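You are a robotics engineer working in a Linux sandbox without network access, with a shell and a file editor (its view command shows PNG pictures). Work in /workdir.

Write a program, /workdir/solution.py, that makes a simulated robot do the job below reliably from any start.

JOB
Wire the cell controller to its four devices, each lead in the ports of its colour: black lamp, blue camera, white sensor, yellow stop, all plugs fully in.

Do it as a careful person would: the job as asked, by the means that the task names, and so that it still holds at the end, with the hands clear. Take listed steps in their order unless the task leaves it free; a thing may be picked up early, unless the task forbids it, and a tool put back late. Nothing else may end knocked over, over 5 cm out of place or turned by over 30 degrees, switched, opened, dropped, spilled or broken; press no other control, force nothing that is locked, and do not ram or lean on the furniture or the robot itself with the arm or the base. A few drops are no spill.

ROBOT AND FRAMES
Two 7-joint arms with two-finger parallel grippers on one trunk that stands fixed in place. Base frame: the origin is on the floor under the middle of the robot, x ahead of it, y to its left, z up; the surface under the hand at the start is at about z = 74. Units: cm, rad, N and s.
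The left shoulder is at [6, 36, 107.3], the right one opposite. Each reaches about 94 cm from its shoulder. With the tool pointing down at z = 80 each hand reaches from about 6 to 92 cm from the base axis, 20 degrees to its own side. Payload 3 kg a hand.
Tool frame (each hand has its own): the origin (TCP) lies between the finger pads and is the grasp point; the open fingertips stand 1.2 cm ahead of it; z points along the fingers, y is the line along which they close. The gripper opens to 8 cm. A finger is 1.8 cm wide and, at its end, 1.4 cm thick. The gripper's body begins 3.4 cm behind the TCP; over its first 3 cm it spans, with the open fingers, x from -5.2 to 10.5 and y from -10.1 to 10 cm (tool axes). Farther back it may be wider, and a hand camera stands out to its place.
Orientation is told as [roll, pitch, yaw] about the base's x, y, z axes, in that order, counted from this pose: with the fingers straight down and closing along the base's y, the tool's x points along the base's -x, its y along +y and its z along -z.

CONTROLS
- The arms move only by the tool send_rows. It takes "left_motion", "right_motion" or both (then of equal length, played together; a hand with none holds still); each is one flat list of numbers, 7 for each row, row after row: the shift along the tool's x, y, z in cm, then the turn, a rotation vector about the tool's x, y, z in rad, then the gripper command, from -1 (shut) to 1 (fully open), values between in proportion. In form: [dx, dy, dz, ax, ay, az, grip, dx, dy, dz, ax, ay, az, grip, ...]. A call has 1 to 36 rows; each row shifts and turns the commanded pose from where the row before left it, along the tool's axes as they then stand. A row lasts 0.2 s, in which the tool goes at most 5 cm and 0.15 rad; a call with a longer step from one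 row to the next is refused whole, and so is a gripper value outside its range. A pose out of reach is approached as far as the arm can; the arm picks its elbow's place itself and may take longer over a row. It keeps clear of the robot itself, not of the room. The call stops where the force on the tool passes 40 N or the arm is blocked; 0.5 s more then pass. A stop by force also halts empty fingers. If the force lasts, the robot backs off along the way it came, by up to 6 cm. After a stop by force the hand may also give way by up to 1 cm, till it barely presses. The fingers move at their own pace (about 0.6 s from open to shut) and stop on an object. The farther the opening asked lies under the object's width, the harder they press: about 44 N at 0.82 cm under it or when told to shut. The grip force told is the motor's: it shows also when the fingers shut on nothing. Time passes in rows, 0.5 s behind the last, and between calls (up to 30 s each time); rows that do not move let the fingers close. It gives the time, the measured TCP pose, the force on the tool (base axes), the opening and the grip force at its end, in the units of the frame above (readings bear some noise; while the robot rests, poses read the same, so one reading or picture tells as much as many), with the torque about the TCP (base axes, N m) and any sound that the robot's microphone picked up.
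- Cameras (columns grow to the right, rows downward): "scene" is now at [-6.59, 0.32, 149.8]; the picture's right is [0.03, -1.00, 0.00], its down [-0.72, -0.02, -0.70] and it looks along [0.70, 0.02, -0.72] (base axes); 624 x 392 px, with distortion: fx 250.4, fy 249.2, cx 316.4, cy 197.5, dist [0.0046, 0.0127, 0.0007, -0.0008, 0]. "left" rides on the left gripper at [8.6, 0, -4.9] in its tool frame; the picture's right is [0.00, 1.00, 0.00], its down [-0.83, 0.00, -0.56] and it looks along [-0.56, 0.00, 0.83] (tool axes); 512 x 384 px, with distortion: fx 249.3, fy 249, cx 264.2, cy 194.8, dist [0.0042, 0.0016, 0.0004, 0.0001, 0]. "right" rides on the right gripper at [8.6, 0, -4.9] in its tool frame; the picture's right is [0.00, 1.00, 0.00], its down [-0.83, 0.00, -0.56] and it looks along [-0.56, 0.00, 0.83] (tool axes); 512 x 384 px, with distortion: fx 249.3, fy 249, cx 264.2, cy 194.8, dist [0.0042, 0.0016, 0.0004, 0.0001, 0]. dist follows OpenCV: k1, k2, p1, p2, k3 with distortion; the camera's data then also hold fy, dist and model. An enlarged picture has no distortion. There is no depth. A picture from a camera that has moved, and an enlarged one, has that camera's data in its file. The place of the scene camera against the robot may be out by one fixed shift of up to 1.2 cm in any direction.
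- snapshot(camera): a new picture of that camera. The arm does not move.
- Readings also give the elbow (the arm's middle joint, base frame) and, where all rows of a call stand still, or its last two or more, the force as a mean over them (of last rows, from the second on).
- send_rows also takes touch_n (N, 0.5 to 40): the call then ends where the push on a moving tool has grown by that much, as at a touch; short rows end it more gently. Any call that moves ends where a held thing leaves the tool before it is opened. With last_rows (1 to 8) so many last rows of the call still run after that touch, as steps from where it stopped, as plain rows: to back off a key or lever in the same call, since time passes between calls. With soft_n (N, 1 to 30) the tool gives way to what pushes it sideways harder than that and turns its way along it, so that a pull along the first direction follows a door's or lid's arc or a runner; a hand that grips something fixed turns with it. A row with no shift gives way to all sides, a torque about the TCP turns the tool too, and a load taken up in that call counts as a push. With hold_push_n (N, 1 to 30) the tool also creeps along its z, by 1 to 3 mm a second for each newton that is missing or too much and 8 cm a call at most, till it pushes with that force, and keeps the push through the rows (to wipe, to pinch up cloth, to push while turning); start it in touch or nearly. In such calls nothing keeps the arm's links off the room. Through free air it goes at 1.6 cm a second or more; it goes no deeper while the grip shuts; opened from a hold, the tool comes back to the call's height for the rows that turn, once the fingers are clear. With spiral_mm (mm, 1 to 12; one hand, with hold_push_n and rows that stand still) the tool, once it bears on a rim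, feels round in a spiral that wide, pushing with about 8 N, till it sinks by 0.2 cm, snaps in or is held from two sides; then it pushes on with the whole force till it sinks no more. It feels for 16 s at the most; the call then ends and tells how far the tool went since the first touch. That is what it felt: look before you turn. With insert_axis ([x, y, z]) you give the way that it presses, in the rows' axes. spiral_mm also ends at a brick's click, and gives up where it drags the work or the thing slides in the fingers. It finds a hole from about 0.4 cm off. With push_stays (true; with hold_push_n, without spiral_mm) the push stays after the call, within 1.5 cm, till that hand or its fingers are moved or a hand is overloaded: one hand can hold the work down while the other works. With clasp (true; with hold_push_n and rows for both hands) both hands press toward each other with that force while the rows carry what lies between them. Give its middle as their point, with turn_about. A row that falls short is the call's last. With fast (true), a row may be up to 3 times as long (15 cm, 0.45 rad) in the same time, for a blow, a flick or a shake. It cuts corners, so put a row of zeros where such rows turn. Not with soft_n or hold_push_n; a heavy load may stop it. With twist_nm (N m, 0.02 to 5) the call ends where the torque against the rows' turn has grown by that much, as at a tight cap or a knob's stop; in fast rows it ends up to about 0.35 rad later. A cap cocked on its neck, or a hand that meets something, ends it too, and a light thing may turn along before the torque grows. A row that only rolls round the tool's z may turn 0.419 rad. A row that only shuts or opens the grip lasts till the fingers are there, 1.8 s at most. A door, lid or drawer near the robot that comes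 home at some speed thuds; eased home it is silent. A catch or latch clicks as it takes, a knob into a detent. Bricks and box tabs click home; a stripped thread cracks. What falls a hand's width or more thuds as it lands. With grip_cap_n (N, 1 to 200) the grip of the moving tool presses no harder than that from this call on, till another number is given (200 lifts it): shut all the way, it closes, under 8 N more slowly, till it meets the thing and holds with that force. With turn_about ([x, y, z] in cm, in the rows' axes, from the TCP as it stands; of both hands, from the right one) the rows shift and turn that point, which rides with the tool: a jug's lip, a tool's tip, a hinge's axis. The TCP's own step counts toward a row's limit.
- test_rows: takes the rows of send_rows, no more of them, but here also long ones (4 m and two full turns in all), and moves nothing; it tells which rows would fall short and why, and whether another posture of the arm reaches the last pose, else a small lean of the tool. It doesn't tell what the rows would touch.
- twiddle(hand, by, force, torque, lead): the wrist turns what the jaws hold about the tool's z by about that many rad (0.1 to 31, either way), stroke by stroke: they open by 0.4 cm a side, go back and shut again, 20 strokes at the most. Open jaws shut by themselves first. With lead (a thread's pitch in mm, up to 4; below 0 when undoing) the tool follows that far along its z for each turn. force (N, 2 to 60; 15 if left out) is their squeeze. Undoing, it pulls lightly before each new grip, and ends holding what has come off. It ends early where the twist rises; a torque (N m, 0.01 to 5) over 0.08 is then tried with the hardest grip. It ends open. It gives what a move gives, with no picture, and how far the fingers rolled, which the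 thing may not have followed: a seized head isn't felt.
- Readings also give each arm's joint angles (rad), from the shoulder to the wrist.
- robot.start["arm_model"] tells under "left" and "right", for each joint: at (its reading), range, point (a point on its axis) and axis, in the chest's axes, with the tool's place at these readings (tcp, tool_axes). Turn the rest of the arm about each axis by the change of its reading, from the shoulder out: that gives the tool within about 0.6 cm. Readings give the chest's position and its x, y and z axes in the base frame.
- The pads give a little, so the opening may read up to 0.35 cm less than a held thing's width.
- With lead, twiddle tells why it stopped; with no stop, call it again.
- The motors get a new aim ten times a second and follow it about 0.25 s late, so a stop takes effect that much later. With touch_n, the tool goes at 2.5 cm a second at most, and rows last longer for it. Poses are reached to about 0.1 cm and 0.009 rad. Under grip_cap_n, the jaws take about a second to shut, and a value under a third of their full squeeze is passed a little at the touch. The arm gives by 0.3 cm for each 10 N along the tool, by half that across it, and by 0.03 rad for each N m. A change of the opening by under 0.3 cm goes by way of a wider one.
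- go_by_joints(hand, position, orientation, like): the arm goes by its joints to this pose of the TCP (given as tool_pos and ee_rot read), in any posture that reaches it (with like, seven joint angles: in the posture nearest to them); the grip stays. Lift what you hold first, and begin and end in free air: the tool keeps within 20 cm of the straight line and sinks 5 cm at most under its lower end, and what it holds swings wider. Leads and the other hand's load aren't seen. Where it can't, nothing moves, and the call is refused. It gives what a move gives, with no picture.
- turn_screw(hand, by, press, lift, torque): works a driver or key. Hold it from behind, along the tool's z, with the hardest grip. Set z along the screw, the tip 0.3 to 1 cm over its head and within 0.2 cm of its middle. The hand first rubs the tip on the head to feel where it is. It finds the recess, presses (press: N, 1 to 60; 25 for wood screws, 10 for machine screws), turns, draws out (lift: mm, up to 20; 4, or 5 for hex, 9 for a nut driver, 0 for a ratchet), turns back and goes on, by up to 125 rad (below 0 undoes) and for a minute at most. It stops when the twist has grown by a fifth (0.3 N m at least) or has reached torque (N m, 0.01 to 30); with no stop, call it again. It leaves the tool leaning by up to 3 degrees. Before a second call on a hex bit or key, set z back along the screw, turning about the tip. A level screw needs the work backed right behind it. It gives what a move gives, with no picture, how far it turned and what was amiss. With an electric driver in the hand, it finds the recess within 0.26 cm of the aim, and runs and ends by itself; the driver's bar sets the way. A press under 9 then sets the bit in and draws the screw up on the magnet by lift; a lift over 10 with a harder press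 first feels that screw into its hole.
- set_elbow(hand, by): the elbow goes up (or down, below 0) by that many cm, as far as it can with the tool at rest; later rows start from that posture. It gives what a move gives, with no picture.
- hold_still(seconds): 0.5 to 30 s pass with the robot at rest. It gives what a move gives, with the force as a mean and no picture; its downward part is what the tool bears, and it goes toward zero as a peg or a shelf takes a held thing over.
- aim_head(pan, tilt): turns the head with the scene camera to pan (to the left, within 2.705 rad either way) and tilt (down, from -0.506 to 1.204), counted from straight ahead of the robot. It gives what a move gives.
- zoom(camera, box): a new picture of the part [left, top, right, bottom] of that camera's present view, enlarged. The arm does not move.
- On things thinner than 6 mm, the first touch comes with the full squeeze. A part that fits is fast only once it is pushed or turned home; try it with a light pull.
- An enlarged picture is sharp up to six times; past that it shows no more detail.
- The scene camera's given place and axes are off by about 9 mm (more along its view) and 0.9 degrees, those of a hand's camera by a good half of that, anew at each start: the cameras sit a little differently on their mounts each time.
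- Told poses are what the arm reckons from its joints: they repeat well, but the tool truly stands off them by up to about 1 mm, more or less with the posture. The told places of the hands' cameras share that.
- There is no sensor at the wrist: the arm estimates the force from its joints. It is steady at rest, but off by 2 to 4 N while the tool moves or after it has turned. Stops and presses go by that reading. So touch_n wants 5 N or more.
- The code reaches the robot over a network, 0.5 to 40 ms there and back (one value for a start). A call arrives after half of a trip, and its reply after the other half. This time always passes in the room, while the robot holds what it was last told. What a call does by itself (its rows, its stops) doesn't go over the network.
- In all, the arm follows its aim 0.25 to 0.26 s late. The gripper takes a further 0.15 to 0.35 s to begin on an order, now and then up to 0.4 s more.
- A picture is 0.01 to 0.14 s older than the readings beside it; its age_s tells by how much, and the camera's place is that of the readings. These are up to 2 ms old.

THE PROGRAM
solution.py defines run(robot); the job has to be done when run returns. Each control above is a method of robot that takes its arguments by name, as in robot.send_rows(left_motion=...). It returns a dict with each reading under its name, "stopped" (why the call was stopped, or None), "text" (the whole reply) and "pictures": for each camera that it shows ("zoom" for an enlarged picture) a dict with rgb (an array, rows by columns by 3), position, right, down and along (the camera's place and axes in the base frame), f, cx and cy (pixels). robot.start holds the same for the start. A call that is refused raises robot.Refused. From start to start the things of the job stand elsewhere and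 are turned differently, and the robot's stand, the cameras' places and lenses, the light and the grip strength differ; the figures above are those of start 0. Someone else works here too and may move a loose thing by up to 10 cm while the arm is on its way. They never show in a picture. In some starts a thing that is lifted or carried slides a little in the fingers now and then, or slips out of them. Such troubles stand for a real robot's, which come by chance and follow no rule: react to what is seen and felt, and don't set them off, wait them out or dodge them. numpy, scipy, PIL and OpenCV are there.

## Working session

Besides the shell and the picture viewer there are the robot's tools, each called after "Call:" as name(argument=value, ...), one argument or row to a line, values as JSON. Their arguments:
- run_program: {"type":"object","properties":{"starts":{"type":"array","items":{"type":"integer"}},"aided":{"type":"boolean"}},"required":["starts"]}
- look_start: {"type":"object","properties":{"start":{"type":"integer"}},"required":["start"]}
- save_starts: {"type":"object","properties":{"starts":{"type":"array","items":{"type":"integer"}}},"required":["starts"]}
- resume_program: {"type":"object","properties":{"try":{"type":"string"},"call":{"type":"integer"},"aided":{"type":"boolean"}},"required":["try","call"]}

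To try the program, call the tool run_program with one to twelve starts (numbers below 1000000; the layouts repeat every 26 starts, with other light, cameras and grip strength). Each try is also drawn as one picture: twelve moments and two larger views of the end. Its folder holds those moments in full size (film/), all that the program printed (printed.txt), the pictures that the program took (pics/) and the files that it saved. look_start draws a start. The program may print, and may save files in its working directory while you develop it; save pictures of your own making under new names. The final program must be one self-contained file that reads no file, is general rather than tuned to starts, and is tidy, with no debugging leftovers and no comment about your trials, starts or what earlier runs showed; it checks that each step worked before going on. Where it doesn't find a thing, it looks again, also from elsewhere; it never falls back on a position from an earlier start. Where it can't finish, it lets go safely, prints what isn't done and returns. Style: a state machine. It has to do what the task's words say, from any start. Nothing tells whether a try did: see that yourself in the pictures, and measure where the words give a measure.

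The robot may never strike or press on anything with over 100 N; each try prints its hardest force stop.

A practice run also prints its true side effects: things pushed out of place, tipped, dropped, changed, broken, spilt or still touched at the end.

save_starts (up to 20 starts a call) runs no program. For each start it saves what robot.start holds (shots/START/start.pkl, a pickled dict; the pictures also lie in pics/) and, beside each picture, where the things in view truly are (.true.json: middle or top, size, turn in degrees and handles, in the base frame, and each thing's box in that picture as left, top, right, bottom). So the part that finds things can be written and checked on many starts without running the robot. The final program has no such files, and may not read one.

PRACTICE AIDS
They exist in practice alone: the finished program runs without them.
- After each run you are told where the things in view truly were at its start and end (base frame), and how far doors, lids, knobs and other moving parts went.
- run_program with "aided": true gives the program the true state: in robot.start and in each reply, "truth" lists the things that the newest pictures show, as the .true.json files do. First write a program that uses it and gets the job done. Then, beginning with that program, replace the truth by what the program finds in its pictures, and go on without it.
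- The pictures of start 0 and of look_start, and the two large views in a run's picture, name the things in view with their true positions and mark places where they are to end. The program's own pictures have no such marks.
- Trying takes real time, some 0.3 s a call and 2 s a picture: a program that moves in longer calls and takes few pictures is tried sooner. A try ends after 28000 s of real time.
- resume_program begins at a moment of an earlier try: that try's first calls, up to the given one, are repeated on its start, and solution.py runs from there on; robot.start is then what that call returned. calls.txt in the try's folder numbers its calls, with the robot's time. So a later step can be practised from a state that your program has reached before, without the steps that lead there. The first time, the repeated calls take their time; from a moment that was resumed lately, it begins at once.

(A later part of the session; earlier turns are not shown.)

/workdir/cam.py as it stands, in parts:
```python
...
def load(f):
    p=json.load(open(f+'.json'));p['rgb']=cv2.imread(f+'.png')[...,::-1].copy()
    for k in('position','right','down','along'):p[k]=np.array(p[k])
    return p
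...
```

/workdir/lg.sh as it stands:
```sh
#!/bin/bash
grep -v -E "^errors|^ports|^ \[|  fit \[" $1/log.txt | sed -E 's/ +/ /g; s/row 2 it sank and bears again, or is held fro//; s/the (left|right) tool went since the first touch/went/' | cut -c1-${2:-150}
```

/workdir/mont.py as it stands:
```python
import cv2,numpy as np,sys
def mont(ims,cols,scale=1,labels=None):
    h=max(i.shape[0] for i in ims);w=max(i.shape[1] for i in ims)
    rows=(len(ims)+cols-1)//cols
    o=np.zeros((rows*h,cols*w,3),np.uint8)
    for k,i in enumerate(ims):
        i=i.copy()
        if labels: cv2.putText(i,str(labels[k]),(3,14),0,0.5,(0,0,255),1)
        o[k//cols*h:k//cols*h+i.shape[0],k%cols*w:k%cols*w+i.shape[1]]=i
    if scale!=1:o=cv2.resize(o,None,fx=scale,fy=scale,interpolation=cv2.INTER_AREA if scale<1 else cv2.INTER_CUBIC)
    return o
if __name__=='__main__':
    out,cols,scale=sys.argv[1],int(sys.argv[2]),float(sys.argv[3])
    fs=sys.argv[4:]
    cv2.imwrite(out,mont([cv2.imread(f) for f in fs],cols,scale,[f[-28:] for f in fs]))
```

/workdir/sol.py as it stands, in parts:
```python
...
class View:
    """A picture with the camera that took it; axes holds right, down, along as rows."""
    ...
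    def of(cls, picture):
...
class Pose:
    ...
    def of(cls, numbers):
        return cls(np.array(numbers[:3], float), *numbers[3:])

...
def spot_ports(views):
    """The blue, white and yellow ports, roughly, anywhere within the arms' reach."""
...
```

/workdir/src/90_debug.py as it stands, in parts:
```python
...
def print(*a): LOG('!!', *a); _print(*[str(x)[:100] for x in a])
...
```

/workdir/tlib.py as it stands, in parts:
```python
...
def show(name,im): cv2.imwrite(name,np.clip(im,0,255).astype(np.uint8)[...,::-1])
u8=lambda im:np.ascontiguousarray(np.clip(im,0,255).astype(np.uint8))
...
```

Call:
run_program(
  starts=[30,31,32,33,35,38,42,43,45,46],
  aided=true,
)

```text
start 30: the program ran to its end; ended at 499 s after 290 calls; force stops 0; side effects: none; picture: runs/014_start30/film.png
truly, at the start (base frame, cm): yellow lead middle [58.6, -16.7, 74.4]; yellow plug middle [51.5, 7.2, 74.7], turned 11.0 degrees; yellow plug middle [64.9, -40.8, 74.7], turned -170.0 degrees; blue lead middle [56.8, -5.0, 74.3]; blue plug middle [58.9, 19.0, 74.7], turned -4.0 degrees; blue plug middle [55.2, -29.1, 74.7], turned 176.0 degrees; black lead middle [67.7, 7.7, 74.3]; black plug middle [71.2, 31.4, 74.7], turned -9.0 degrees; black plug middle [63.9, -15.9, 74.7], turned 171.0 degrees; white lead middle [67.8, -8.7, 74.3]; white plug middle [70.9, 15.0, 74.7], turned -11.0 degrees; white plug middle [65.9, -32.6, 74.7], turned 176.0 degrees; thumb nut middle [67.5, -56.5, 74.7], turned 90.0 degrees; palm cover middle [57.0, -57.9, 74.4], turned -2.0 degrees; thumb nut middle [73.7, -56.5, 74.7], turned 90.0 degrees; left gripper finger middle [69.8, -64.9, 75.6], turned -90.0 degrees
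truly, at the end (base frame, cm): yellow lead middle [64.5, -21.5, 76.2]; yellow plug middle [76.5, -8.0, 78.0], turned -90.0 degrees; yellow plug middle [76.5, -35.0, 78.0], turned -90.0 degrees; blue lead middle [63.4, 9.5, 75.7]; blue plug middle [75.6, 15.0, 78.0], turned -90.0 degrees; blue plug middle [75.6, 3.7, 78.0], turned -90.0 degrees; black lead middle [64.5, 11.5, 76.2]; black plug middle [75.5, 25.0, 78.0], turned -90.0 degrees; black plug middle [75.5, -2.0, 78.0], turned -90.0 degrees; white lead middle [63.5, -19.4, 75.7]; white plug middle [75.5, -13.7, 78.0], turned -90.0 degrees; white plug middle [75.5, -25.0, 78.0], turned -90.0 degrees; palm cover middle [57.0, -57.9, 74.4], turned -2.0 degrees; thumb nut middle [67.5, -56.5, 74.7], turned 90.0 degrees; gripper palm middle [55.7, -70.0, 76.0], turned -87.0 degrees; thumb nut middle [73.7, -56.5, 74.7], turned 90.0 degrees
All eight plugs are in.
steps 17 setbacks 0

start 31: the program ran to its end; ended at 513 s after 327 calls; force stops 0; side effects: none; picture: runs/014_start31/film.png
truly, at the start (base frame, cm): yellow lead middle [54.8, -14.1, 74.3]; yellow plug middle [53.9, 10.8, 74.7], turned 2.0 degrees; yellow plug middle [55.3, -39.1, 74.7], turned -178.0 degrees; blue lead middle [64.3, -11.5, 74.3]; blue plug middle [60.0, 12.2, 74.7], turned 11.0 degrees; blue plug middle [69.0, -35.2, 74.7], turned -169.0 degrees; black lead middle [69.1, -19.2, 74.3]; black plug middle [64.6, 4.4, 74.7], turned 10.0 degrees; black plug middle [73.3, -42.8, 74.7], turned -170.0 degrees; white lead middle [73.3, 5.2, 74.3]; white plug middle [74.8, 29.1, 74.7], turned -3.0 degrees; white plug middle [72.1, -18.7, 74.7], turned 177.0 degrees
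truly, at the end (base frame, cm): yellow lead middle [64.5, -21.5, 76.2]; yellow plug middle [76.5, -8.0, 78.0], turned -90.0 degrees; yellow plug middle [76.5, -35.0, 78.0], turned -90.0 degrees; blue lead middle [63.3, 9.5, 76.0]; blue plug middle [75.6, 15.0, 78.1], turned -90.0 degrees; blue plug middle [75.6, 3.7, 78.0], turned -90.0 degrees; black lead middle [64.5, 11.4, 75.9]; black plug middle [75.5, 25.0, 78.0], turned -90.0 degrees; black plug middle [75.5, -2.0, 78.0], turned -90.0 degrees; white lead middle [63.4, -19.4, 75.7]; white plug middle [75.5, -13.7, 78.0], turned -90.0 degrees; white plug middle [75.5, -25.0, 78.0], turned -90.0 degrees; palm cover middle [57.0, -57.9, 74.4], turned -2.0 degrees; thumb nut middle [67.5, -56.5, 74.7], turned 90.0 degrees; thumb nut middle [73.7, -56.5, 74.7], turned 90.0 degrees; gripper palm middle [55.7, -70.0, 76.0], turned -87.0 degrees
take_hold: the fingers did not shut on the black lead alone
take_hold: the fingers did not shut on the blue lead alone
take_hold: the fingers did not shut on the blue lead alone
take_hold: the fingers did not shut on the yellow lead alone
take_hold: the fingers did not shut on the yellow lead alone
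All eight plugs are in.
steps 21 setbacks 5

start 32: the program ran to its end; ended at 459 s after 274 calls; force stops 0; side effects: none; picture: runs/014_start32/film.png
truly, at the start (base frame, cm): yellow lead middle [56.2, -5.4, 74.3]; yellow plug middle [56.5, 19.5, 74.7], turned -3.0 degrees; yellow plug middle [59.6, -30.0, 74.7], turned -163.0 degrees; blue lead middle [54.0, 6.8, 74.5]; blue plug middle [50.9, 30.8, 74.7], turned 7.0 degrees; blue plug middle [56.3, -17.2, 75.0], turned -178.0 degrees; black lead middle [72.9, -11.4, 74.3]; black plug middle [70.7, 12.4, 74.7], turned 5.0 degrees; black plug middle [74.8, -35.3, 74.7], turned -175.0 degrees; white lead middle [68.5, 7.1, 74.3]; white plug middle [67.6, 31.0, 74.7], turned 3.0 degrees; white plug middle [69.8, -16.8, 74.7], turned -177.0 degrees
truly, at the end (base frame, cm): yellow lead middle [64.6, -16.5, 75.9]; yellow plug middle [76.5, -3.0, 78.0], turned -90.0 degrees; yellow plug middle [76.5, -30.0, 78.0], turned -90.0 degrees; blue lead middle [63.3, 14.7, 75.9]; blue plug middle [75.6, 20.0, 78.0], turned -90.0 degrees; blue plug middle [75.6, 8.7, 78.0], turned -90.0 degrees; black lead middle [64.5, 16.5, 75.9]; black plug middle [75.5, 30.0, 78.0], turned -90.0 degrees; black plug middle [75.5, 3.0, 78.0], turned -90.0 degrees; white lead middle [63.3, -14.5, 76.0]; white plug middle [75.4, -8.7, 78.1], turned -90.0 degrees; white plug middle [75.5, -20.0, 78.0], turned -90.0 degrees; palm cover middle [57.0, -52.9, 74.4], turned -2.0 degrees; thumb nut middle [67.5, -51.5, 74.7], turned 90.0 degrees; gripper palm middle [55.7, -65.0, 76.0], turned -87.0 degrees; thumb nut middle [73.7, -51.5, 74.7], turned 90.0 degrees
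All eight plugs are in.
steps 17 setbacks 0

start 33: the program ran to its end; ended at 8 s after 6 calls; force stops 0; side effects: none; picture: runs/014_start33/film.png
truly, at the start (base frame, cm): yellow lead middle [49.7, -4.0, 74.3]; yellow plug middle [50.3, 21.0, 74.7], turned -2.0 degrees; yellow plug middle [48.8, -29.0, 74.7], turned 178.0 degrees; blue lead middle [55.1, 8.0, 74.3]; blue plug middle [51.3, 31.8, 74.7], turned 10.0 degrees; blue plug middle [59.3, -15.8, 74.7], turned -171.0 degrees; black lead middle [73.8, -2.9, 74.3]; black plug middle [74.6, 21.1, 74.7], turned -2.0 degrees; black plug middle [72.7, -26.8, 74.7], turned 178.0 degrees; white lead middle [68.3, 2.0, 74.3]; white plug middle [70.6, 25.9, 74.7], turned -5.0 degrees; white plug middle [66.4, -21.9, 74.7], turned 175.0 degrees; palm cover middle [57.0, -52.9, 74.4], turned -2.0 degrees
truly, at the end (base frame, cm): yellow lead middle [49.7, -4.0, 74.3]; yellow plug middle [50.3, 21.0, 74.7], turned -2.0 degrees; yellow plug middle [48.8, -29.0, 74.7], turned 178.0 degrees; blue lead middle [55.1, 8.0, 74.3]; blue plug middle [51.3, 31.8, 74.7], turned 10.0 degrees; blue plug middle [59.3, -15.8, 74.7], turned -171.0 degrees; black lead middle [73.8, -2.9, 74.3]; black plug middle [74.6, 21.1, 74.7], turned -2.0 degrees; black plug middle [72.7, -26.8, 74.7], turned 178.0 degrees; white lead middle [68.3, 2.0, 74.3]; white plug middle [70.6, 25.9, 74.7], turned -5.0 degrees; white plug middle [66.4, -21.9, 74.7], turned 175.0 degrees; palm cover middle [57.0, -52.9, 74.4], turned -2.0 degrees; thumb nut middle [67.5, -51.5, 74.7], turned 90.0 degrees
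Not done: the ports were not found, so no lead is plugged in.
steps 0 setbacks 0

start 35: the program ran to its end; ended at 420 s after 260 calls; force stops 0; side effects: none; picture: runs/014_start35/film.png
truly, at the start (base frame, cm): yellow lead middle [51.4, 3.3, 74.3]; yellow plug middle [50.1, 28.3, 74.7], turned 3.0 degrees; yellow plug middle [52.5, -21.6, 74.7], turned -177.0 degrees; blue lead middle [62.2, 8.5, 74.3]; blue plug middle [63.8, 32.5, 74.7], turned -4.0 degrees; blue plug middle [60.8, -15.7, 74.7], turned 176.0 degrees; black lead middle [68.1, -9.6, 74.5]; black plug middle [58.5, 12.4, 74.7], turned 23.0 degrees; black plug middle [75.8, -32.2, 74.7], turned -167.0 degrees; white lead middle [72.4, -9.8, 74.3]; white plug middle [75.0, 13.8, 74.7], turned -2.0 degrees; white plug middle [69.1, -33.3, 74.7], turned 179.0 degrees
truly, at the end (base frame, cm): yellow lead middle [64.5, -21.5, 76.3]; yellow plug middle [76.5, -8.0, 78.0], turned -90.0 degrees; yellow plug middle [76.5, -35.0, 78.0], turned -90.0 degrees; blue lead middle [63.4, 9.6, 75.7]; blue plug middle [75.6, 15.0, 78.0], turned -90.0 degrees; blue plug middle [75.6, 3.7, 78.0], turned -90.0 degrees; black lead middle [64.5, 11.5, 76.2]; black plug middle [75.4, 25.0, 78.0], turned -90.0 degrees; black plug middle [75.5, -2.0, 78.0], turned -90.0 degrees; white lead middle [63.4, -19.4, 75.8]; white plug middle [75.4, -13.7, 78.0], turned -90.0 degrees; white plug middle [75.4, -25.0, 78.0], turned -89.0 degrees; palm cover middle [57.0, -57.9, 74.4], turned -2.0 degrees; thumb nut middle [67.5, -56.5, 74.7], turned 90.0 degrees; gripper palm middle [55.7, -70.0, 76.0], turned -87.0 degrees; thumb nut middle [73.7, -56.5, 74.7], turned 90.0 degrees
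take_hold: the fingers did not shut on the black lead alone
take_hold: the fingers did not shut on the black lead alone
All eight plugs are in.
steps 16 setbacks 2

start 38: the program ran to its end; ended at 414 s after 255 calls; force stops 0; side effects: none; picture: runs/014_start38/film.png
truly, at the start (base frame, cm): yellow lead middle [53.4, -7.8, 74.3]; yellow plug middle [54.6, 17.1, 74.7], turned -3.0 degrees; yellow plug middle [51.8, -32.8, 74.7], turned 177.0 degrees; blue lead middle [59.9, -9.2, 74.3]; blue plug middle [60.4, 14.9, 74.7], turned -1.0 degrees; blue plug middle [59.9, -33.4, 74.7], turned 179.0 degrees; black lead middle [73.4, 6.4, 74.3]; black plug middle [72.5, 30.3, 74.7], turned 2.0 degrees; black plug middle [73.9, -17.6, 74.7], turned -178.0 degrees; white lead middle [70.2, -0.2, 74.3]; white plug middle [70.8, 23.7, 74.7], turned -1.0 degrees; white plug middle [70.0, -24.2, 74.7], turned 179.0 degrees
truly, at the end (base frame, cm): yellow lead middle [64.6, -16.5, 75.9]; yellow plug middle [76.5, -3.0, 78.0], turned -90.0 degrees; yellow plug middle [76.5, -30.0, 78.0], turned -90.0 degrees; blue lead middle [63.3, 14.8, 75.8]; blue plug middle [75.6, 20.0, 78.0], turned -90.0 degrees; blue plug middle [75.6, 8.7, 78.0], turned -90.0 degrees; black lead middle [64.5, 16.5, 75.8]; black plug middle [75.5, 30.0, 78.0], turned -90.0 degrees; black plug middle [75.5, 3.0, 78.0], turned -90.0 degrees; white lead middle [63.3, -14.7, 75.9]; white plug middle [75.5, -8.7, 78.0], turned -90.0 degrees; white plug middle [75.4, -20.0, 78.0], turned -90.0 degrees; palm cover middle [57.0, -52.9, 74.4], turned -2.0 degrees; thumb nut middle [67.5, -51.5, 74.7], turned 90.0 degrees; gripper palm middle [55.7, -65.0, 76.0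], turned -87.0 degrees; thumb nut middle [73.7, -51.5, 74.7], turned 90.0 degrees
take_hold: the fingers did not shut on the white lead alone
All eight plugs are in.
steps 16 setbacks 1

start 42: the program ran to its end; ended at 406 s after 249 calls; force stops 0; side effects: none; picture: runs/014_start42/film.png
truly, at the start (base frame, cm): yellow lead middle [50.7, 1.7, 74.3]; yellow plug middle [49.8, 26.6, 74.7], turned 2.0 degrees; yellow plug middle [51.2, -23.3, 74.7], turned -178.0 degrees; blue lead middle [69.9, -8.4, 74.3]; blue plug middle [75.9, 14.9, 74.7], turned -13.0 degrees; blue plug middle [65.0, -32.0, 74.7], turned 166.0 degrees; black lead middle [64.4, 1.4, 74.3]; black plug middle [63.7, 25.4, 74.7], turned 1.0 degrees; black plug middle [64.8, -22.5, 74.7], turned -179.0 degrees; white lead middle [72.8, 4.6, 74.4]; white plug middle [69.8, 27.9, 74.7], turned -4.0 degrees; white plug middle [75.1, -18.9, 74.7], turned 170.0 degrees
truly, at the end (base frame, cm): yellow lead middle [64.6, -16.5, 75.9]; yellow plug middle [76.5, -3.0, 78.0], turned -90.0 degrees; yellow plug middle [76.5, -30.0, 78.0], turned -90.0 degrees; blue lead middle [63.4, 14.5, 75.7]; blue plug middle [75.6, 20.0, 78.0], turned -90.0 degrees; blue plug middle [75.6, 8.7, 78.0], turned -90.0 degrees; black lead middle [64.5, 16.5, 76.3]; black plug middle [75.4, 30.0, 78.1], turned -90.0 degrees; black plug middle [75.5, 3.0, 78.0], turned -90.0 degrees; white lead middle [63.3, -14.7, 76.0]; white plug middle [75.4, -8.7, 78.1], turned -90.0 degrees; white plug middle [75.4, -20.0, 78.0], turned -90.0 degrees; palm cover middle [57.0, -52.9, 74.4], turned -2.0 degrees; thumb nut middle [67.5, -51.5, 74.7], turned 90.0 degrees; gripper palm middle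 [55.7, -65.0, 76.0], turned -87.0 degrees; thumb nut middle [73.7, -51.5, 74.7], turned 90.0 degrees
All eight plugs are in.
steps 15 setbacks 0

start 43: the program ran to its end; ended at 476 s after 289 calls; force stops 0; side effects: none; picture: runs/014_start43/film.png
truly, at the start (base frame, cm): yellow lead middle [56.3, -14.8, 74.3]; yellow plug middle [55.9, 10.2, 74.7], turned 1.0 degrees; yellow plug middle [56.3, -39.8, 74.7], turned -179.0 degrees; blue lead middle [70.5, 8.3, 74.4]; blue plug middle [67.6, 32.2, 74.7], turned 6.0 degrees; blue plug middle [75.5, -15.3, 74.7], turned -166.0 degrees; black lead middle [62.0, 7.1, 74.3]; black plug middle [62.7, 31.1, 74.7], turned -2.0 degrees; black plug middle [61.0, -16.9, 74.7], turned 178.0 degrees; white lead middle [72.0, -7.6, 74.3]; white plug middle [73.6, 16.3, 74.7], turned -3.0 degrees; white plug middle [70.8, -31.5, 74.7], turned 178.0 degrees
truly, at the end (base frame, cm): yellow lead middle [64.5, -16.5, 76.3]; yellow plug middle [76.5, -3.0, 78.0], turned -90.0 degrees; yellow plug middle [76.5, -30.0, 78.0], turned -90.0 degrees; blue lead middle [63.4, 14.6, 75.8]; blue plug middle [75.6, 20.0, 78.0], turned -90.0 degrees; blue plug middle [75.6, 8.7, 78.1], turned -90.0 degrees; black lead middle [64.5, 16.5, 76.3]; black plug middle [75.5, 30.0, 78.0], turned -90.0 degrees; black plug middle [75.5, 3.0, 78.1], turned -90.0 degrees; white lead middle [63.4, -14.5, 75.8]; white plug middle [75.4, -8.7, 78.0], turned -90.0 degrees; white plug middle [75.4, -20.0, 78.0], turned -89.0 degrees; palm cover middle [57.0, -52.9, 74.4], turned -2.0 degrees; thumb nut middle [67.5, -51.5, 74.7], turned 90.0 degrees; gripper palm middle [55.7, -65.0, 76.0], turned -87.0 degrees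; thumb nut middle [73.7, -51.5, 74.7], turned 90.0 degrees
All eight plugs are in.
steps 18 setbacks 0

start 45: the program ran to its end; ended at 798 s after 527 calls; force stops 0; side effects: none; picture: runs/014_start45/film.png
truly, at the start (base frame, cm): yellow lead middle [49.8, -3.3, 74.3]; yellow plug middle [45.0, 21.2, 74.7], turned 11.0 degrees; yellow plug middle [54.3, -27.9, 74.7], turned -169.0 degrees; blue lead middle [54.0, 5.3, 74.3]; blue plug middle [50.9, 29.2, 74.7], turned 8.0 degrees; blue plug middle [57.4, -18.6, 74.7], turned -172.0 degrees; black lead middle [68.4, 8.8, 74.4]; black plug middle [63.2, 32.1, 74.7], turned 9.0 degrees; black plug middle [73.0, -14.6, 74.7], turned -175.0 degrees; white lead middle [68.2, -8.9, 74.3]; white plug middle [70.1, 14.8, 74.7], turned -10.0 degrees; white plug middle [68.6, -32.8, 74.7], turned 177.0 degrees
truly, at the end (base frame, cm): yellow lead middle [64.5, -16.5, 76.3]; yellow plug middle [76.5, -3.0, 78.0], turned -90.0 degrees; yellow plug middle [76.5, -30.0, 78.0], turned -90.0 degrees; blue lead middle [63.4, 14.6, 75.8]; blue plug middle [75.6, 20.1, 78.0], turned -90.0 degrees; blue plug middle [75.6, 8.7, 78.1], turned -89.0 degrees; black lead middle [64.5, 16.6, 76.3]; black plug middle [75.5, 30.0, 78.0], turned -90.0 degrees; black plug middle [75.5, 3.0, 78.0], turned -90.0 degrees; white lead middle [63.4, -14.0, 75.8]; white plug middle [75.4, -8.7, 78.0], turned -90.0 degrees; white plug middle [75.4, -20.0, 78.0], turned -89.0 degrees; palm cover middle [57.0, -52.9, 74.4], turned -2.0 degrees; thumb nut middle [67.5, -51.5, 74.7], turned 90.0 degrees; gripper palm middle [55.7, -65.0, 76.0], turned -87.0 degrees; thumb nut middle [73.7, -51.5, 74.7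], turned 90.0 degrees
take_hold: the fingers did not shut on the black lead alone
take_hold: the fingers did not shut on the black lead alone
take_hold: the fingers did not shut on the white lead alone
take_hold: the fingers did not shut on the white lead alone
take_hold: the fingers did not shut on the black lead alone
take_hold: the fingers did not shut on the black lead alone
take_hold: the fingers did not shut on the black lead alone
take_hold: the fingers did not shut on the black lead alone
take_hold: the fingers did not shut on the blue lead alone
take_hold: the fingers did not shut on the blue lead alone
take_hold: the fingers did not shut on the blue lead alone
take_hold: the fingers did not shut on the blue lead alone
take_hold: the fingers did not shut on the blue lead alone
take_hold: the fingers did not shut on the blue lead alone
All eight plugs are in.
steps 35 setbacks 14

start 46: the program ran to its end; ended at 772 s after 538 calls; force stops 1, the hardest at 40 N; side effects: none; picture: runs/014_start46/film.png
truly, at the start (base frame, cm): yellow lead middle [49.8, 5.8, 74.3]; yellow plug middle [48.0, 30.7, 74.7], turned 4.0 degrees; yellow plug middle [51.3, -19.1, 74.7], turned -176.0 degrees; blue lead middle [69.6, 10.7, 74.3]; blue plug middle [67.5, 34.7, 74.7], turned 5.0 degrees; blue plug middle [71.9, -13.4, 74.7], turned -175.0 degrees; black lead middle [68.4, -7.2, 74.3]; black plug middle [62.8, 16.1, 74.7], turned 13.0 degrees; black plug middle [73.8, -30.6, 74.7], turned -167.0 degrees; white lead middle [67.4, -1.0, 74.3]; white plug middle [69.6, 22.8, 74.7], turned -5.0 degrees; white plug middle [65.5, -24.9, 74.7], turned 175.0 degrees
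truly, at the end (base frame, cm): yellow lead middle [50.8, 6.2, 74.3]; yellow plug middle [53.8, 30.3, 74.7], turned -26.0 degrees; yellow plug middle [51.2, -18.5, 74.7], turned 174.0 degrees; blue lead middle [52.2, 26.3, 75.6]; blue plug middle [45.2, 33.4, 74.8], turned -158.0 degrees; blue plug middle [50.2, 41.6, 74.7], turned 30.0 degrees; black lead middle [56.2, 13.5, 76.2]; black plug middle [39.9, 27.9, 75.0], turned 57.0 degrees; black plug middle [75.0, 3.1, 77.9], turned -92.0 degrees; white lead middle [48.8, 31.2, 75.1]; white plug middle [51.5, 18.2, 75.1], turned -12.0 degrees; white plug middle [35.8, 23.0, 74.8], turned -8.0 degrees; palm cover middle [57.0, -52.9, 74.4], turned -2.0 degrees; thumb nut middle [67.5, -51.5, 74.7], turned 90.0 degrees; gripper palm middle [55.7, -65.0, 76.0], turned -87.0 degrees; thumb nut middle [73.7, -51.5, 74.7], turned 90.0 degrees
take_hold: the fingers did not shut on the white lead alone
take_hold: the fingers did not shut on the blue lead alone
take_hold: the black plug isn't where it was seen
take_hold: the black plug isn't where it was seen
take_hold: the black plug isn't where it was seen
take_hold: the black plug isn't where it was seen
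take_hold: the black plug isn't where it was seen
take_hold: the black plug isn't where it was seen
take_hold: the black plug isn't where it was seen
take_hold: the black plug isn't where it was seen
take_hold: the black plug isn't where it was seen
take_hold: the black plug isn't where it was seen
take_hold: the black plug isn't where it was seen
take_hold: the black plug isn't where it was seen
take_hold: the fingers did not shut on the black lead alone
take_hold: the black plug isn't where it was seen
take_hold: the black plug isn't where it was seen
survey: the hands fell short
take_hold: the black plug isn't where it was seen
Not done: these plugs are not in their ports: white, white, yellow, yellow, blue, blue, black.
steps 36 setbacks 19
```

```bash
cd /workdir; for s in 31 35 38 45; do echo == $s; grep -B1 "did not shut" runs/014_start$s/log.txt | grep gap | tr -s ' ' | tr '\n' ';'; echo; done; grep -h -E "NO SNAP|miss|pop|tip_over|press_home|ONLY|left the" runs/014_start{30,31,32,35,38,42,43,45}/log.txt | cut -c1-150; ./lg.sh runs/014_start46 125 | grep -v "isn't where" | head -60; python3 mont.py v/a.png 5 0.56 runs/014_start46/map*.png
```

```text
== 31
 gap 0.27 z 75.35; gap 0.29 z 75.33; gap 0.29 z 75.28; gap 0.27 z 75.31; gap 0.27 z 75.29;
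== 35
 gap 0.3 z 75.33; gap 0.28 z 75.32;
== 38
 gap 0.29 z 75.35;
== 45
 gap 0.28 z 75.29; gap 0.27 z 75.3; gap 0.27 z 75.37; gap 0.28 z 75.32; gap 0.29 z 75.3; gap 0.31 z 75.41; gap 0.28 z 75.4; gap 0.28 z 75.32; gap 0.29 z 75.3; gap 0.28 z 75.35; gap 0.28 z 75.31; gap 0.29 z 75.25; gap 0.28 z 75.3; gap 0.29 z 75.3;
     NO SNAP [-0.48  0.01  0.09] 1.66
#21 t=21 carry white right d=0.0 [ 65.76 -24.95 -1.64] -> [ 38.91 -24.21 -1.5 ] K<W B<W W<K 
 #27 row 1 passed its limit at 40 N (the readings {} [65.6, -24.14, 75.89] [-0.5, 0.9, 2.6]
 gap 0.3 z 75.89
!! take_hold: the fingers did not shut on the white lead alone
#35 t=43 carry white left d=0.0 [71.99 -1.36 -0. ] -> [38.97 19.39 1.5 ] K<W B<WK W<K 
#51 t=70 carry white right d=0.0 shallow [ 62.16 -20.74 -0.94] -> [ 38.9 -28.71 -1.5 ] K<W W<K Y<WK 
#67 t=95 rake blue left d=4.0 [69.81 30.69 -0. ] -> [61.04 30.7 -0. ] K<W W<K Y<K 
#75 t=106 carry blue left d=0.0 [59.25 34.26 1.87] -> [45.5 33.38 1.5 ] K<W W<K Y<K 
#91 t=131 carry blue right d=4.0 [67.25 -2.23 -0.76] -> [ 45.19 -15.93 -1.5 ] K<W W<K Y<BK 
 gap 0.3 z 75.35
!! take_hold: the fingers did not shut on the blue lead alone
#103 t=146 carry blue right d=4.0 [67.38 -2.14 -0.68] -> [ 45.19 -15.93 -1.5 ] K<W W<K Y<BK 
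 gap 0.38 z 75.37
#118 t=169 carry black right d=0.0 [ 62.96 -21.94 -0.48] -> [ 58.41 -21.24 -1.5 ] K<WB W<K Y<K 
#134 t=191 carry black left d=0.0 shallow [39.61 11.89 1.45] -> [58.48 24.66 1.5 ] K<WB W<K Y<K 
 fit None moved None 0.1s
#142 t=200 carry black left d=0.0 shallow [39.61 11.89 1.43] -> [58.48 24.66 1.5 ] K<WB W<K Y<K 
 fit None moved None 0.1s
#150 t=210 rake black left d=7.0 [40.53 5.07 -0. ] -> [36.53 5.08 -0. ] K<WB W<K Y<K 
#158 t=222 carry black left d=0.0 shallow [38.01 11.89 1.05] -> [58.48 24.66 1.5 ] K<WB W<K Y<K 
 fit None moved None 0.1s
#166 t=231 carry black left d=0.0 shallow [38.01 11.89 1.05] -> [58.48 24.66 1.5 ] K<WB W<K Y<K 
 fit None moved None 0.1s
#174 t=240 rake black left d=4.0 [38.39 8.55 -0. ] -> [34.39 8.55 -0. ] K<WB W<K Y<K 
#182 t=252 carry black left d=0.0 shallow [33.61 12.1 1.57] -> [58.48 24.66 1.5 ] K<WB W<K Y<K 
#198 t=274 plug_in black left d=0.0 [58.63 25.66 1.29] -> [74.84 29.98 -0. ] K<WB B<WK W<K Y<BWK 
 SNAP [-0.28 0. 0.19] 1.62
#214 t=297 carry black right d=0.0 shallow [54.38 -8.33 -1.57] -> [62.99 -7.32 -1.73] K<WB B<WK W<K Y<BWK 
#230 t=322 plug_in black left d=0.0 [62.98 -8.34 -1.4 ] -> [74.8 3.03 -0. ] K<WB B<WK W<K Y<BWK 
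 SNAP [-0.21 -0.05 0.25] 1.62
 no reach right hand: row 4, 5, 6 (row 4: joint 7 at its end ; short by 2.5 cm and 0.105 rad; another
#248 t=350 carry white right d=6.0 [54.63 5.08 4.07] -> [ 38.55 -13.92 4.78] B<WK W<K Y<BWK 
 gap 0.38 z 75.41
#264 t=384 carry white left d=16.0 [58.22 6.49 1.05] -> [37.89 15.43 1.5 ] B<WK W<K Y<BWK 
 gap 0.38 z 75.29
 #271 None {'heard': 'pop'} [37.79, 15.51, 76.87] [1.0, 0.4, 1.3]
#286 t=414 plug_in black left d=0.0 [52.04 30.87 2.22] -> [74.84 29.98 -0. ] K<B B<WK W<BK Y<K 
 fit None moved None 0.0s
#302 t=437 plug_in black left d=0.0 [52.04 30.87 2.22] -> [74.84 29.98 -0. ] K<B B<WK W<BK Y<K 
 fit None moved None 0.0s
#318 t=460 carry black left d=0.0 [52.04 30.87 2.22] -> [63.06 40.37 1.73] K<B B<WK W<BK Y<K 
 fit None moved None 0.1s
#334 t=483 carry black left d=0.0 [52.04 30.87 2.22] -> [63.06 40.37 1.73] K<B B<WK W<BK Y<K 
 fit None moved None 0.0s
 no reach left hand: row 4, 5, 6 (row 4: joint 7 at its end ; short by 0.4 cm and 0.052 rad; another 
 no reach left hand: row 9 (row 9: joint 7 at its end ; short by 0.9 cm and 0.087 rad; another postur
 no reach right hand: row 4, 5, 6, 7, 8 (row 4: the arm is stretched; short by 0.8 cm and 0.035 rad; no clear posture reach
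#353 t=506 rake black left d=18.0 [64.33 17.98 -0. ] -> [60.33 17.99 -0. ] K<B B<WK W<BK Y<K 
#369 t=526 rake black left d=17.0 [62.68 19.03 -0. ] -> [58.68 19.04 -0. ] K<B B<WK W<BK Y<BK 
#385 t=546 plug_in black left d=0.0 [50.04 32.08 1.99] -> [74.84 29.98 -0. ] K<B B<WK W<BK Y<BK 
 fit None moved None 0.1s
#401 t=568 plug_in black left d=0.0 [50.04 32.08 1.99] -> [74.84 29.98 -0. ] K<B B<WK W<BK Y<BK 
 fit None moved None 0.1s
#417 t=590 carry black left d=0.0 [50.04 32.08 1.99] -> [63.06 40.37 1.73] K<B B<WK W<BK Y<BK 
 fit None moved None 0.0s
#433 t=611 carry black left d=0.0 [50.04 32.08 1.99] -> [63.06 40.37 1.73] K<B B<WK W<BK Y<BK 
 fit None moved None 0.1s
#449 t=632 carry black left d=4.0 [51.89 28.62 2.28] -> [63.58 37.12 1.73] K<B B<WK W<BK Y<BK 
 gap 0.35 z 75.62
!! take_hold: the fingers did not shut on the black lead alone
```

View /workdir/v/a.png

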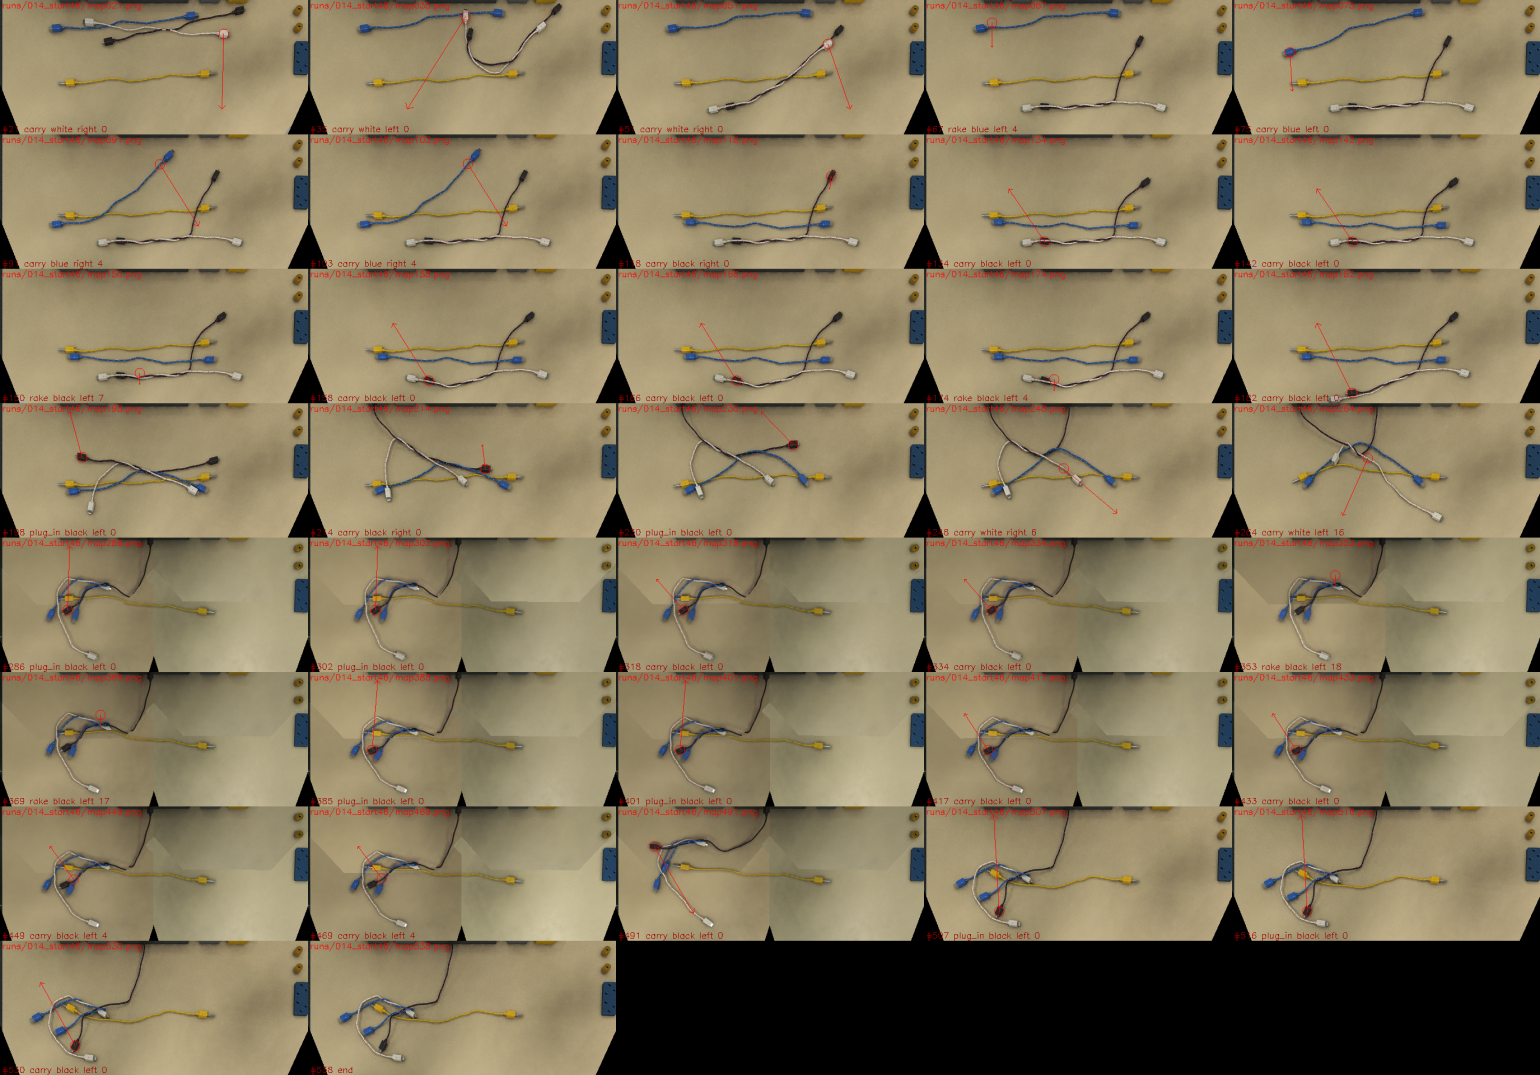

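```bash
cd /workdir && grep -n "fit \[" runs/014_start46/log.txt | head -3; sed -n 20,34p runs/014_start46/calls.txt | tr '\n' ';'; cat > t6.py <<'EOF'
from tlib import *
import sys,glob
ims=[]
for f in sys.argv[2:]:
    d=pickle.load(open(f,'rb'))
    for v in d.get('views') or [d['view']]:
        im=v['rgb'].copy();cv2.putText(im,f.split('/')[-1],(3,14),0,.5,(255,0,0));ims.append(cv2.resize(im,(int(im.shape[1]*384/im.shape[0]),384)))
w=max(i.shape[1] for i in ims);ims=[np.pad(i,((0,0),(0,w-i.shape[1]),(0,0))) for i in ims]
n=int(sys.argv[1]);show('v/a.png',mont(ims,n,min(1,1560/n/w)))
EOF
python3 t6.py 3 runs/014_start46/021_map.pkl runs/014_start46/02*_hover.pkl runs/014_start46/03[0-9]_map.pkl runs/014_start46/13*_hover.pkl
```

```text
6:     fit [ 65.48 -24.96  74.7   -1.66   0.     0.  ] moved [-0.27 -0.02 -0.02] err [ 0.02 -0.01  0.   -0.  ] 0.0s
10:  fit [ unwind [2.274, 0.443, -2.468, 2.576, 0.464, 0.77, -0.527] [-0.276, -0.354, 0.087, 2.588, 0.11, 0.716, -0.272] 5.100000000000001 None
12:     fit [71.71 -1.36 74.7  -0.02  0.    0.  ] moved [-0.28 -0.   -0.01] err [ 0.16  0.04 -0.2  -0.02] 0.1s
20 21.8 s zoom;21 22.9 s test_rows;22 26.4 s send_rows;23 26.4 s zoom;24 27.4 s send_rows;25 28.7 s send_rows;26 29.9 s send_rows;27 31.1 s send_rows;28 32.1 s send_rows;29 32.9 s send_rows;30 34.4 s send_rows;31 38.0 s send_rows;32 43.1 s go_by_joints;33 43.1 s zoom;34 43.1 s zoom;Traceback (most recent call last):
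  File "/workdir/t6.py", line 5, in <module>
    d=pickle.load(open(f,'rb'))
                  ~~~~^^^^^^^^
FileNotFoundError: [Errno 2] No such file or directory: 'runs/014_start46/021_map.pkl'
```

View /workdir/v/a.png

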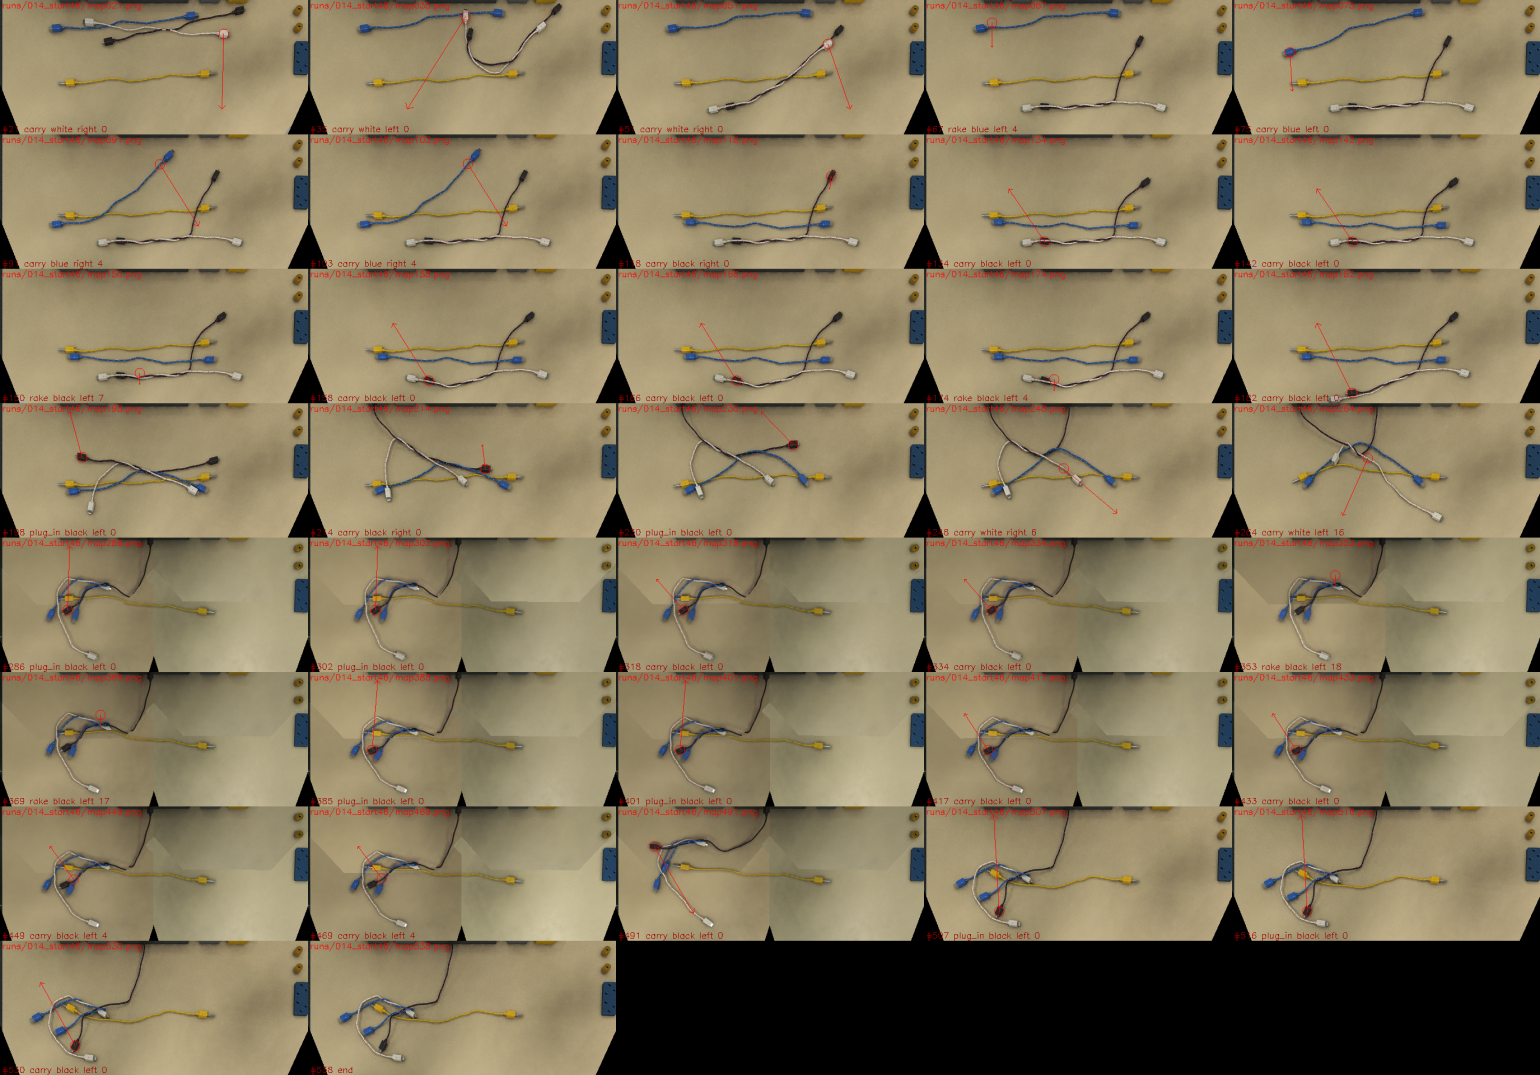

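```bash
cd /workdir && rm v/a.png; python3 t6.py 3 runs/014_start46/02[0-9]_map.pkl runs/014_start46/02*_hover.pkl runs/014_start46/03[0-9]_map.pkl runs/014_start46/13*_hover.pkl
```

```text
(no output)
```

View /workdir/v/a.png

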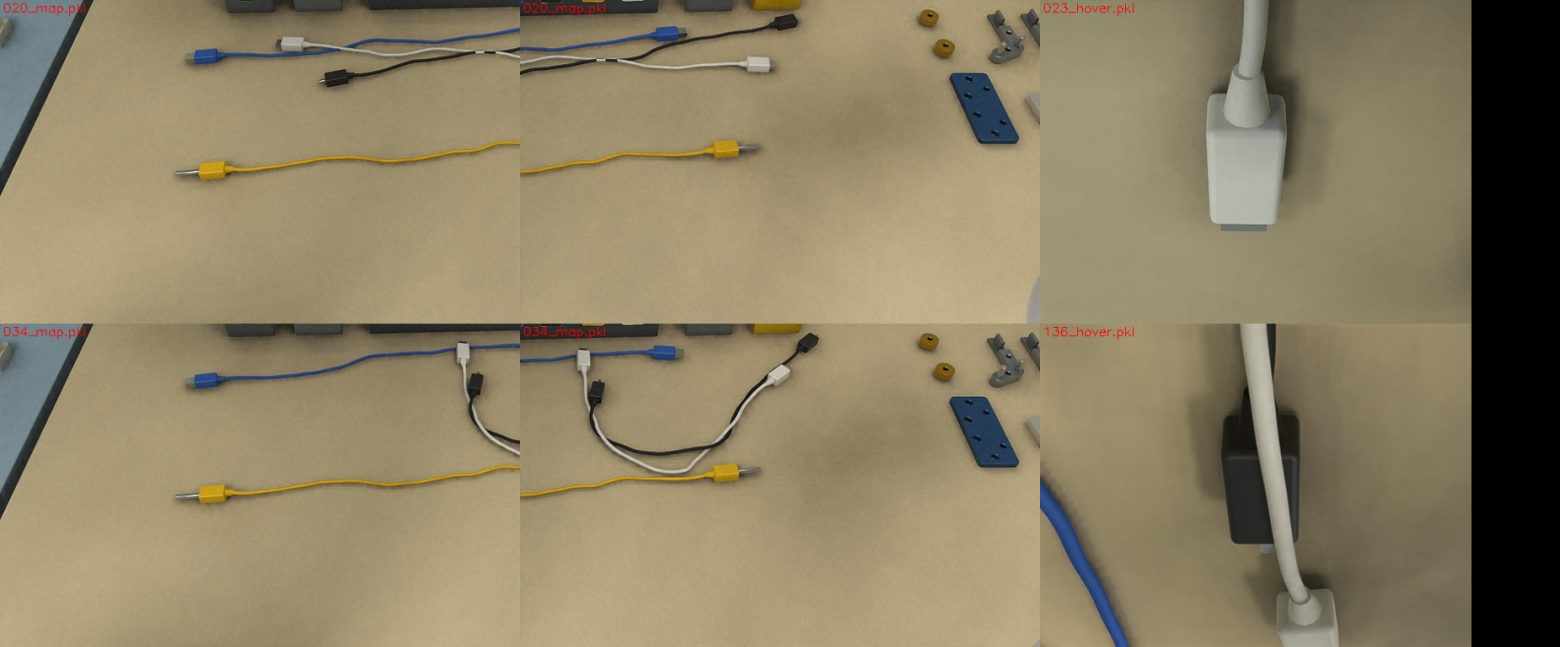

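```bash
cd /workdir && ls runs/014_start33/pics; cat > t7.py <<'EOF'
from tlib import *
import json,glob,sys
def load(f):
    d=json.load(open(f[:-4]+'.json'));d['rgb']=cv2.imread(f)[...,::-1];return View.of(d)
if __name__=='__main__':
  fs=sorted(f for f in glob.glob(sys.argv[1]+'/pics/*.png') if 'left' in f or 'right' in f)
  V=[load(f) for f in fs]
  for k in range(0,len(V),2):
    print(fs[k],[(p.style,p.position.round(1)) for p in spot_ports(V[k:k+2])])
  show('v/a.png',mont([u8(v.rgb) for v in V],3,1))
EOF
python3 t7.py runs/014_start33
```

```text
000_left.json
000_left.png
000_right.json
000_right.png
000_scene.json
000_scene.png
002_left.json
002_left.png
003_right.json
003_right.png
006_left.json
006_left.png
007_right.json
007_right.png
runs/014_start33/pics/000_left.png [('white', array([ 75.8, -20.8,  78. ])), ('white', array([75.9, -9.9, 78. ])), ('yellow', array([77.8, -3.8, 78. ])), ('blue', array([77.8,  7.9, 78. ])), ('yellow on yellow', array([ 75.8, -30.4,  78. ]))]
runs/014_start33/pics/002_left.png [('white', array([ 75.7, -20.3,  78. ])), ('white', array([75.8, -9.6, 78. ])), ('yellow on yellow', array([ 75.7, -29.8,  78. ])), ('yellow', array([75.7, -4.3, 78. ])), ('blue', array([75.8,  6.7, 78. ]))]
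runs/014_start33/pics/006_left.png [('white', array([ 74.9, -20.9,  78. ])), ('yellow on yellow', array([ 74.9, -30.3,  78. ])), ('blue', array([78.1,  7.8, 78. ]))]
```

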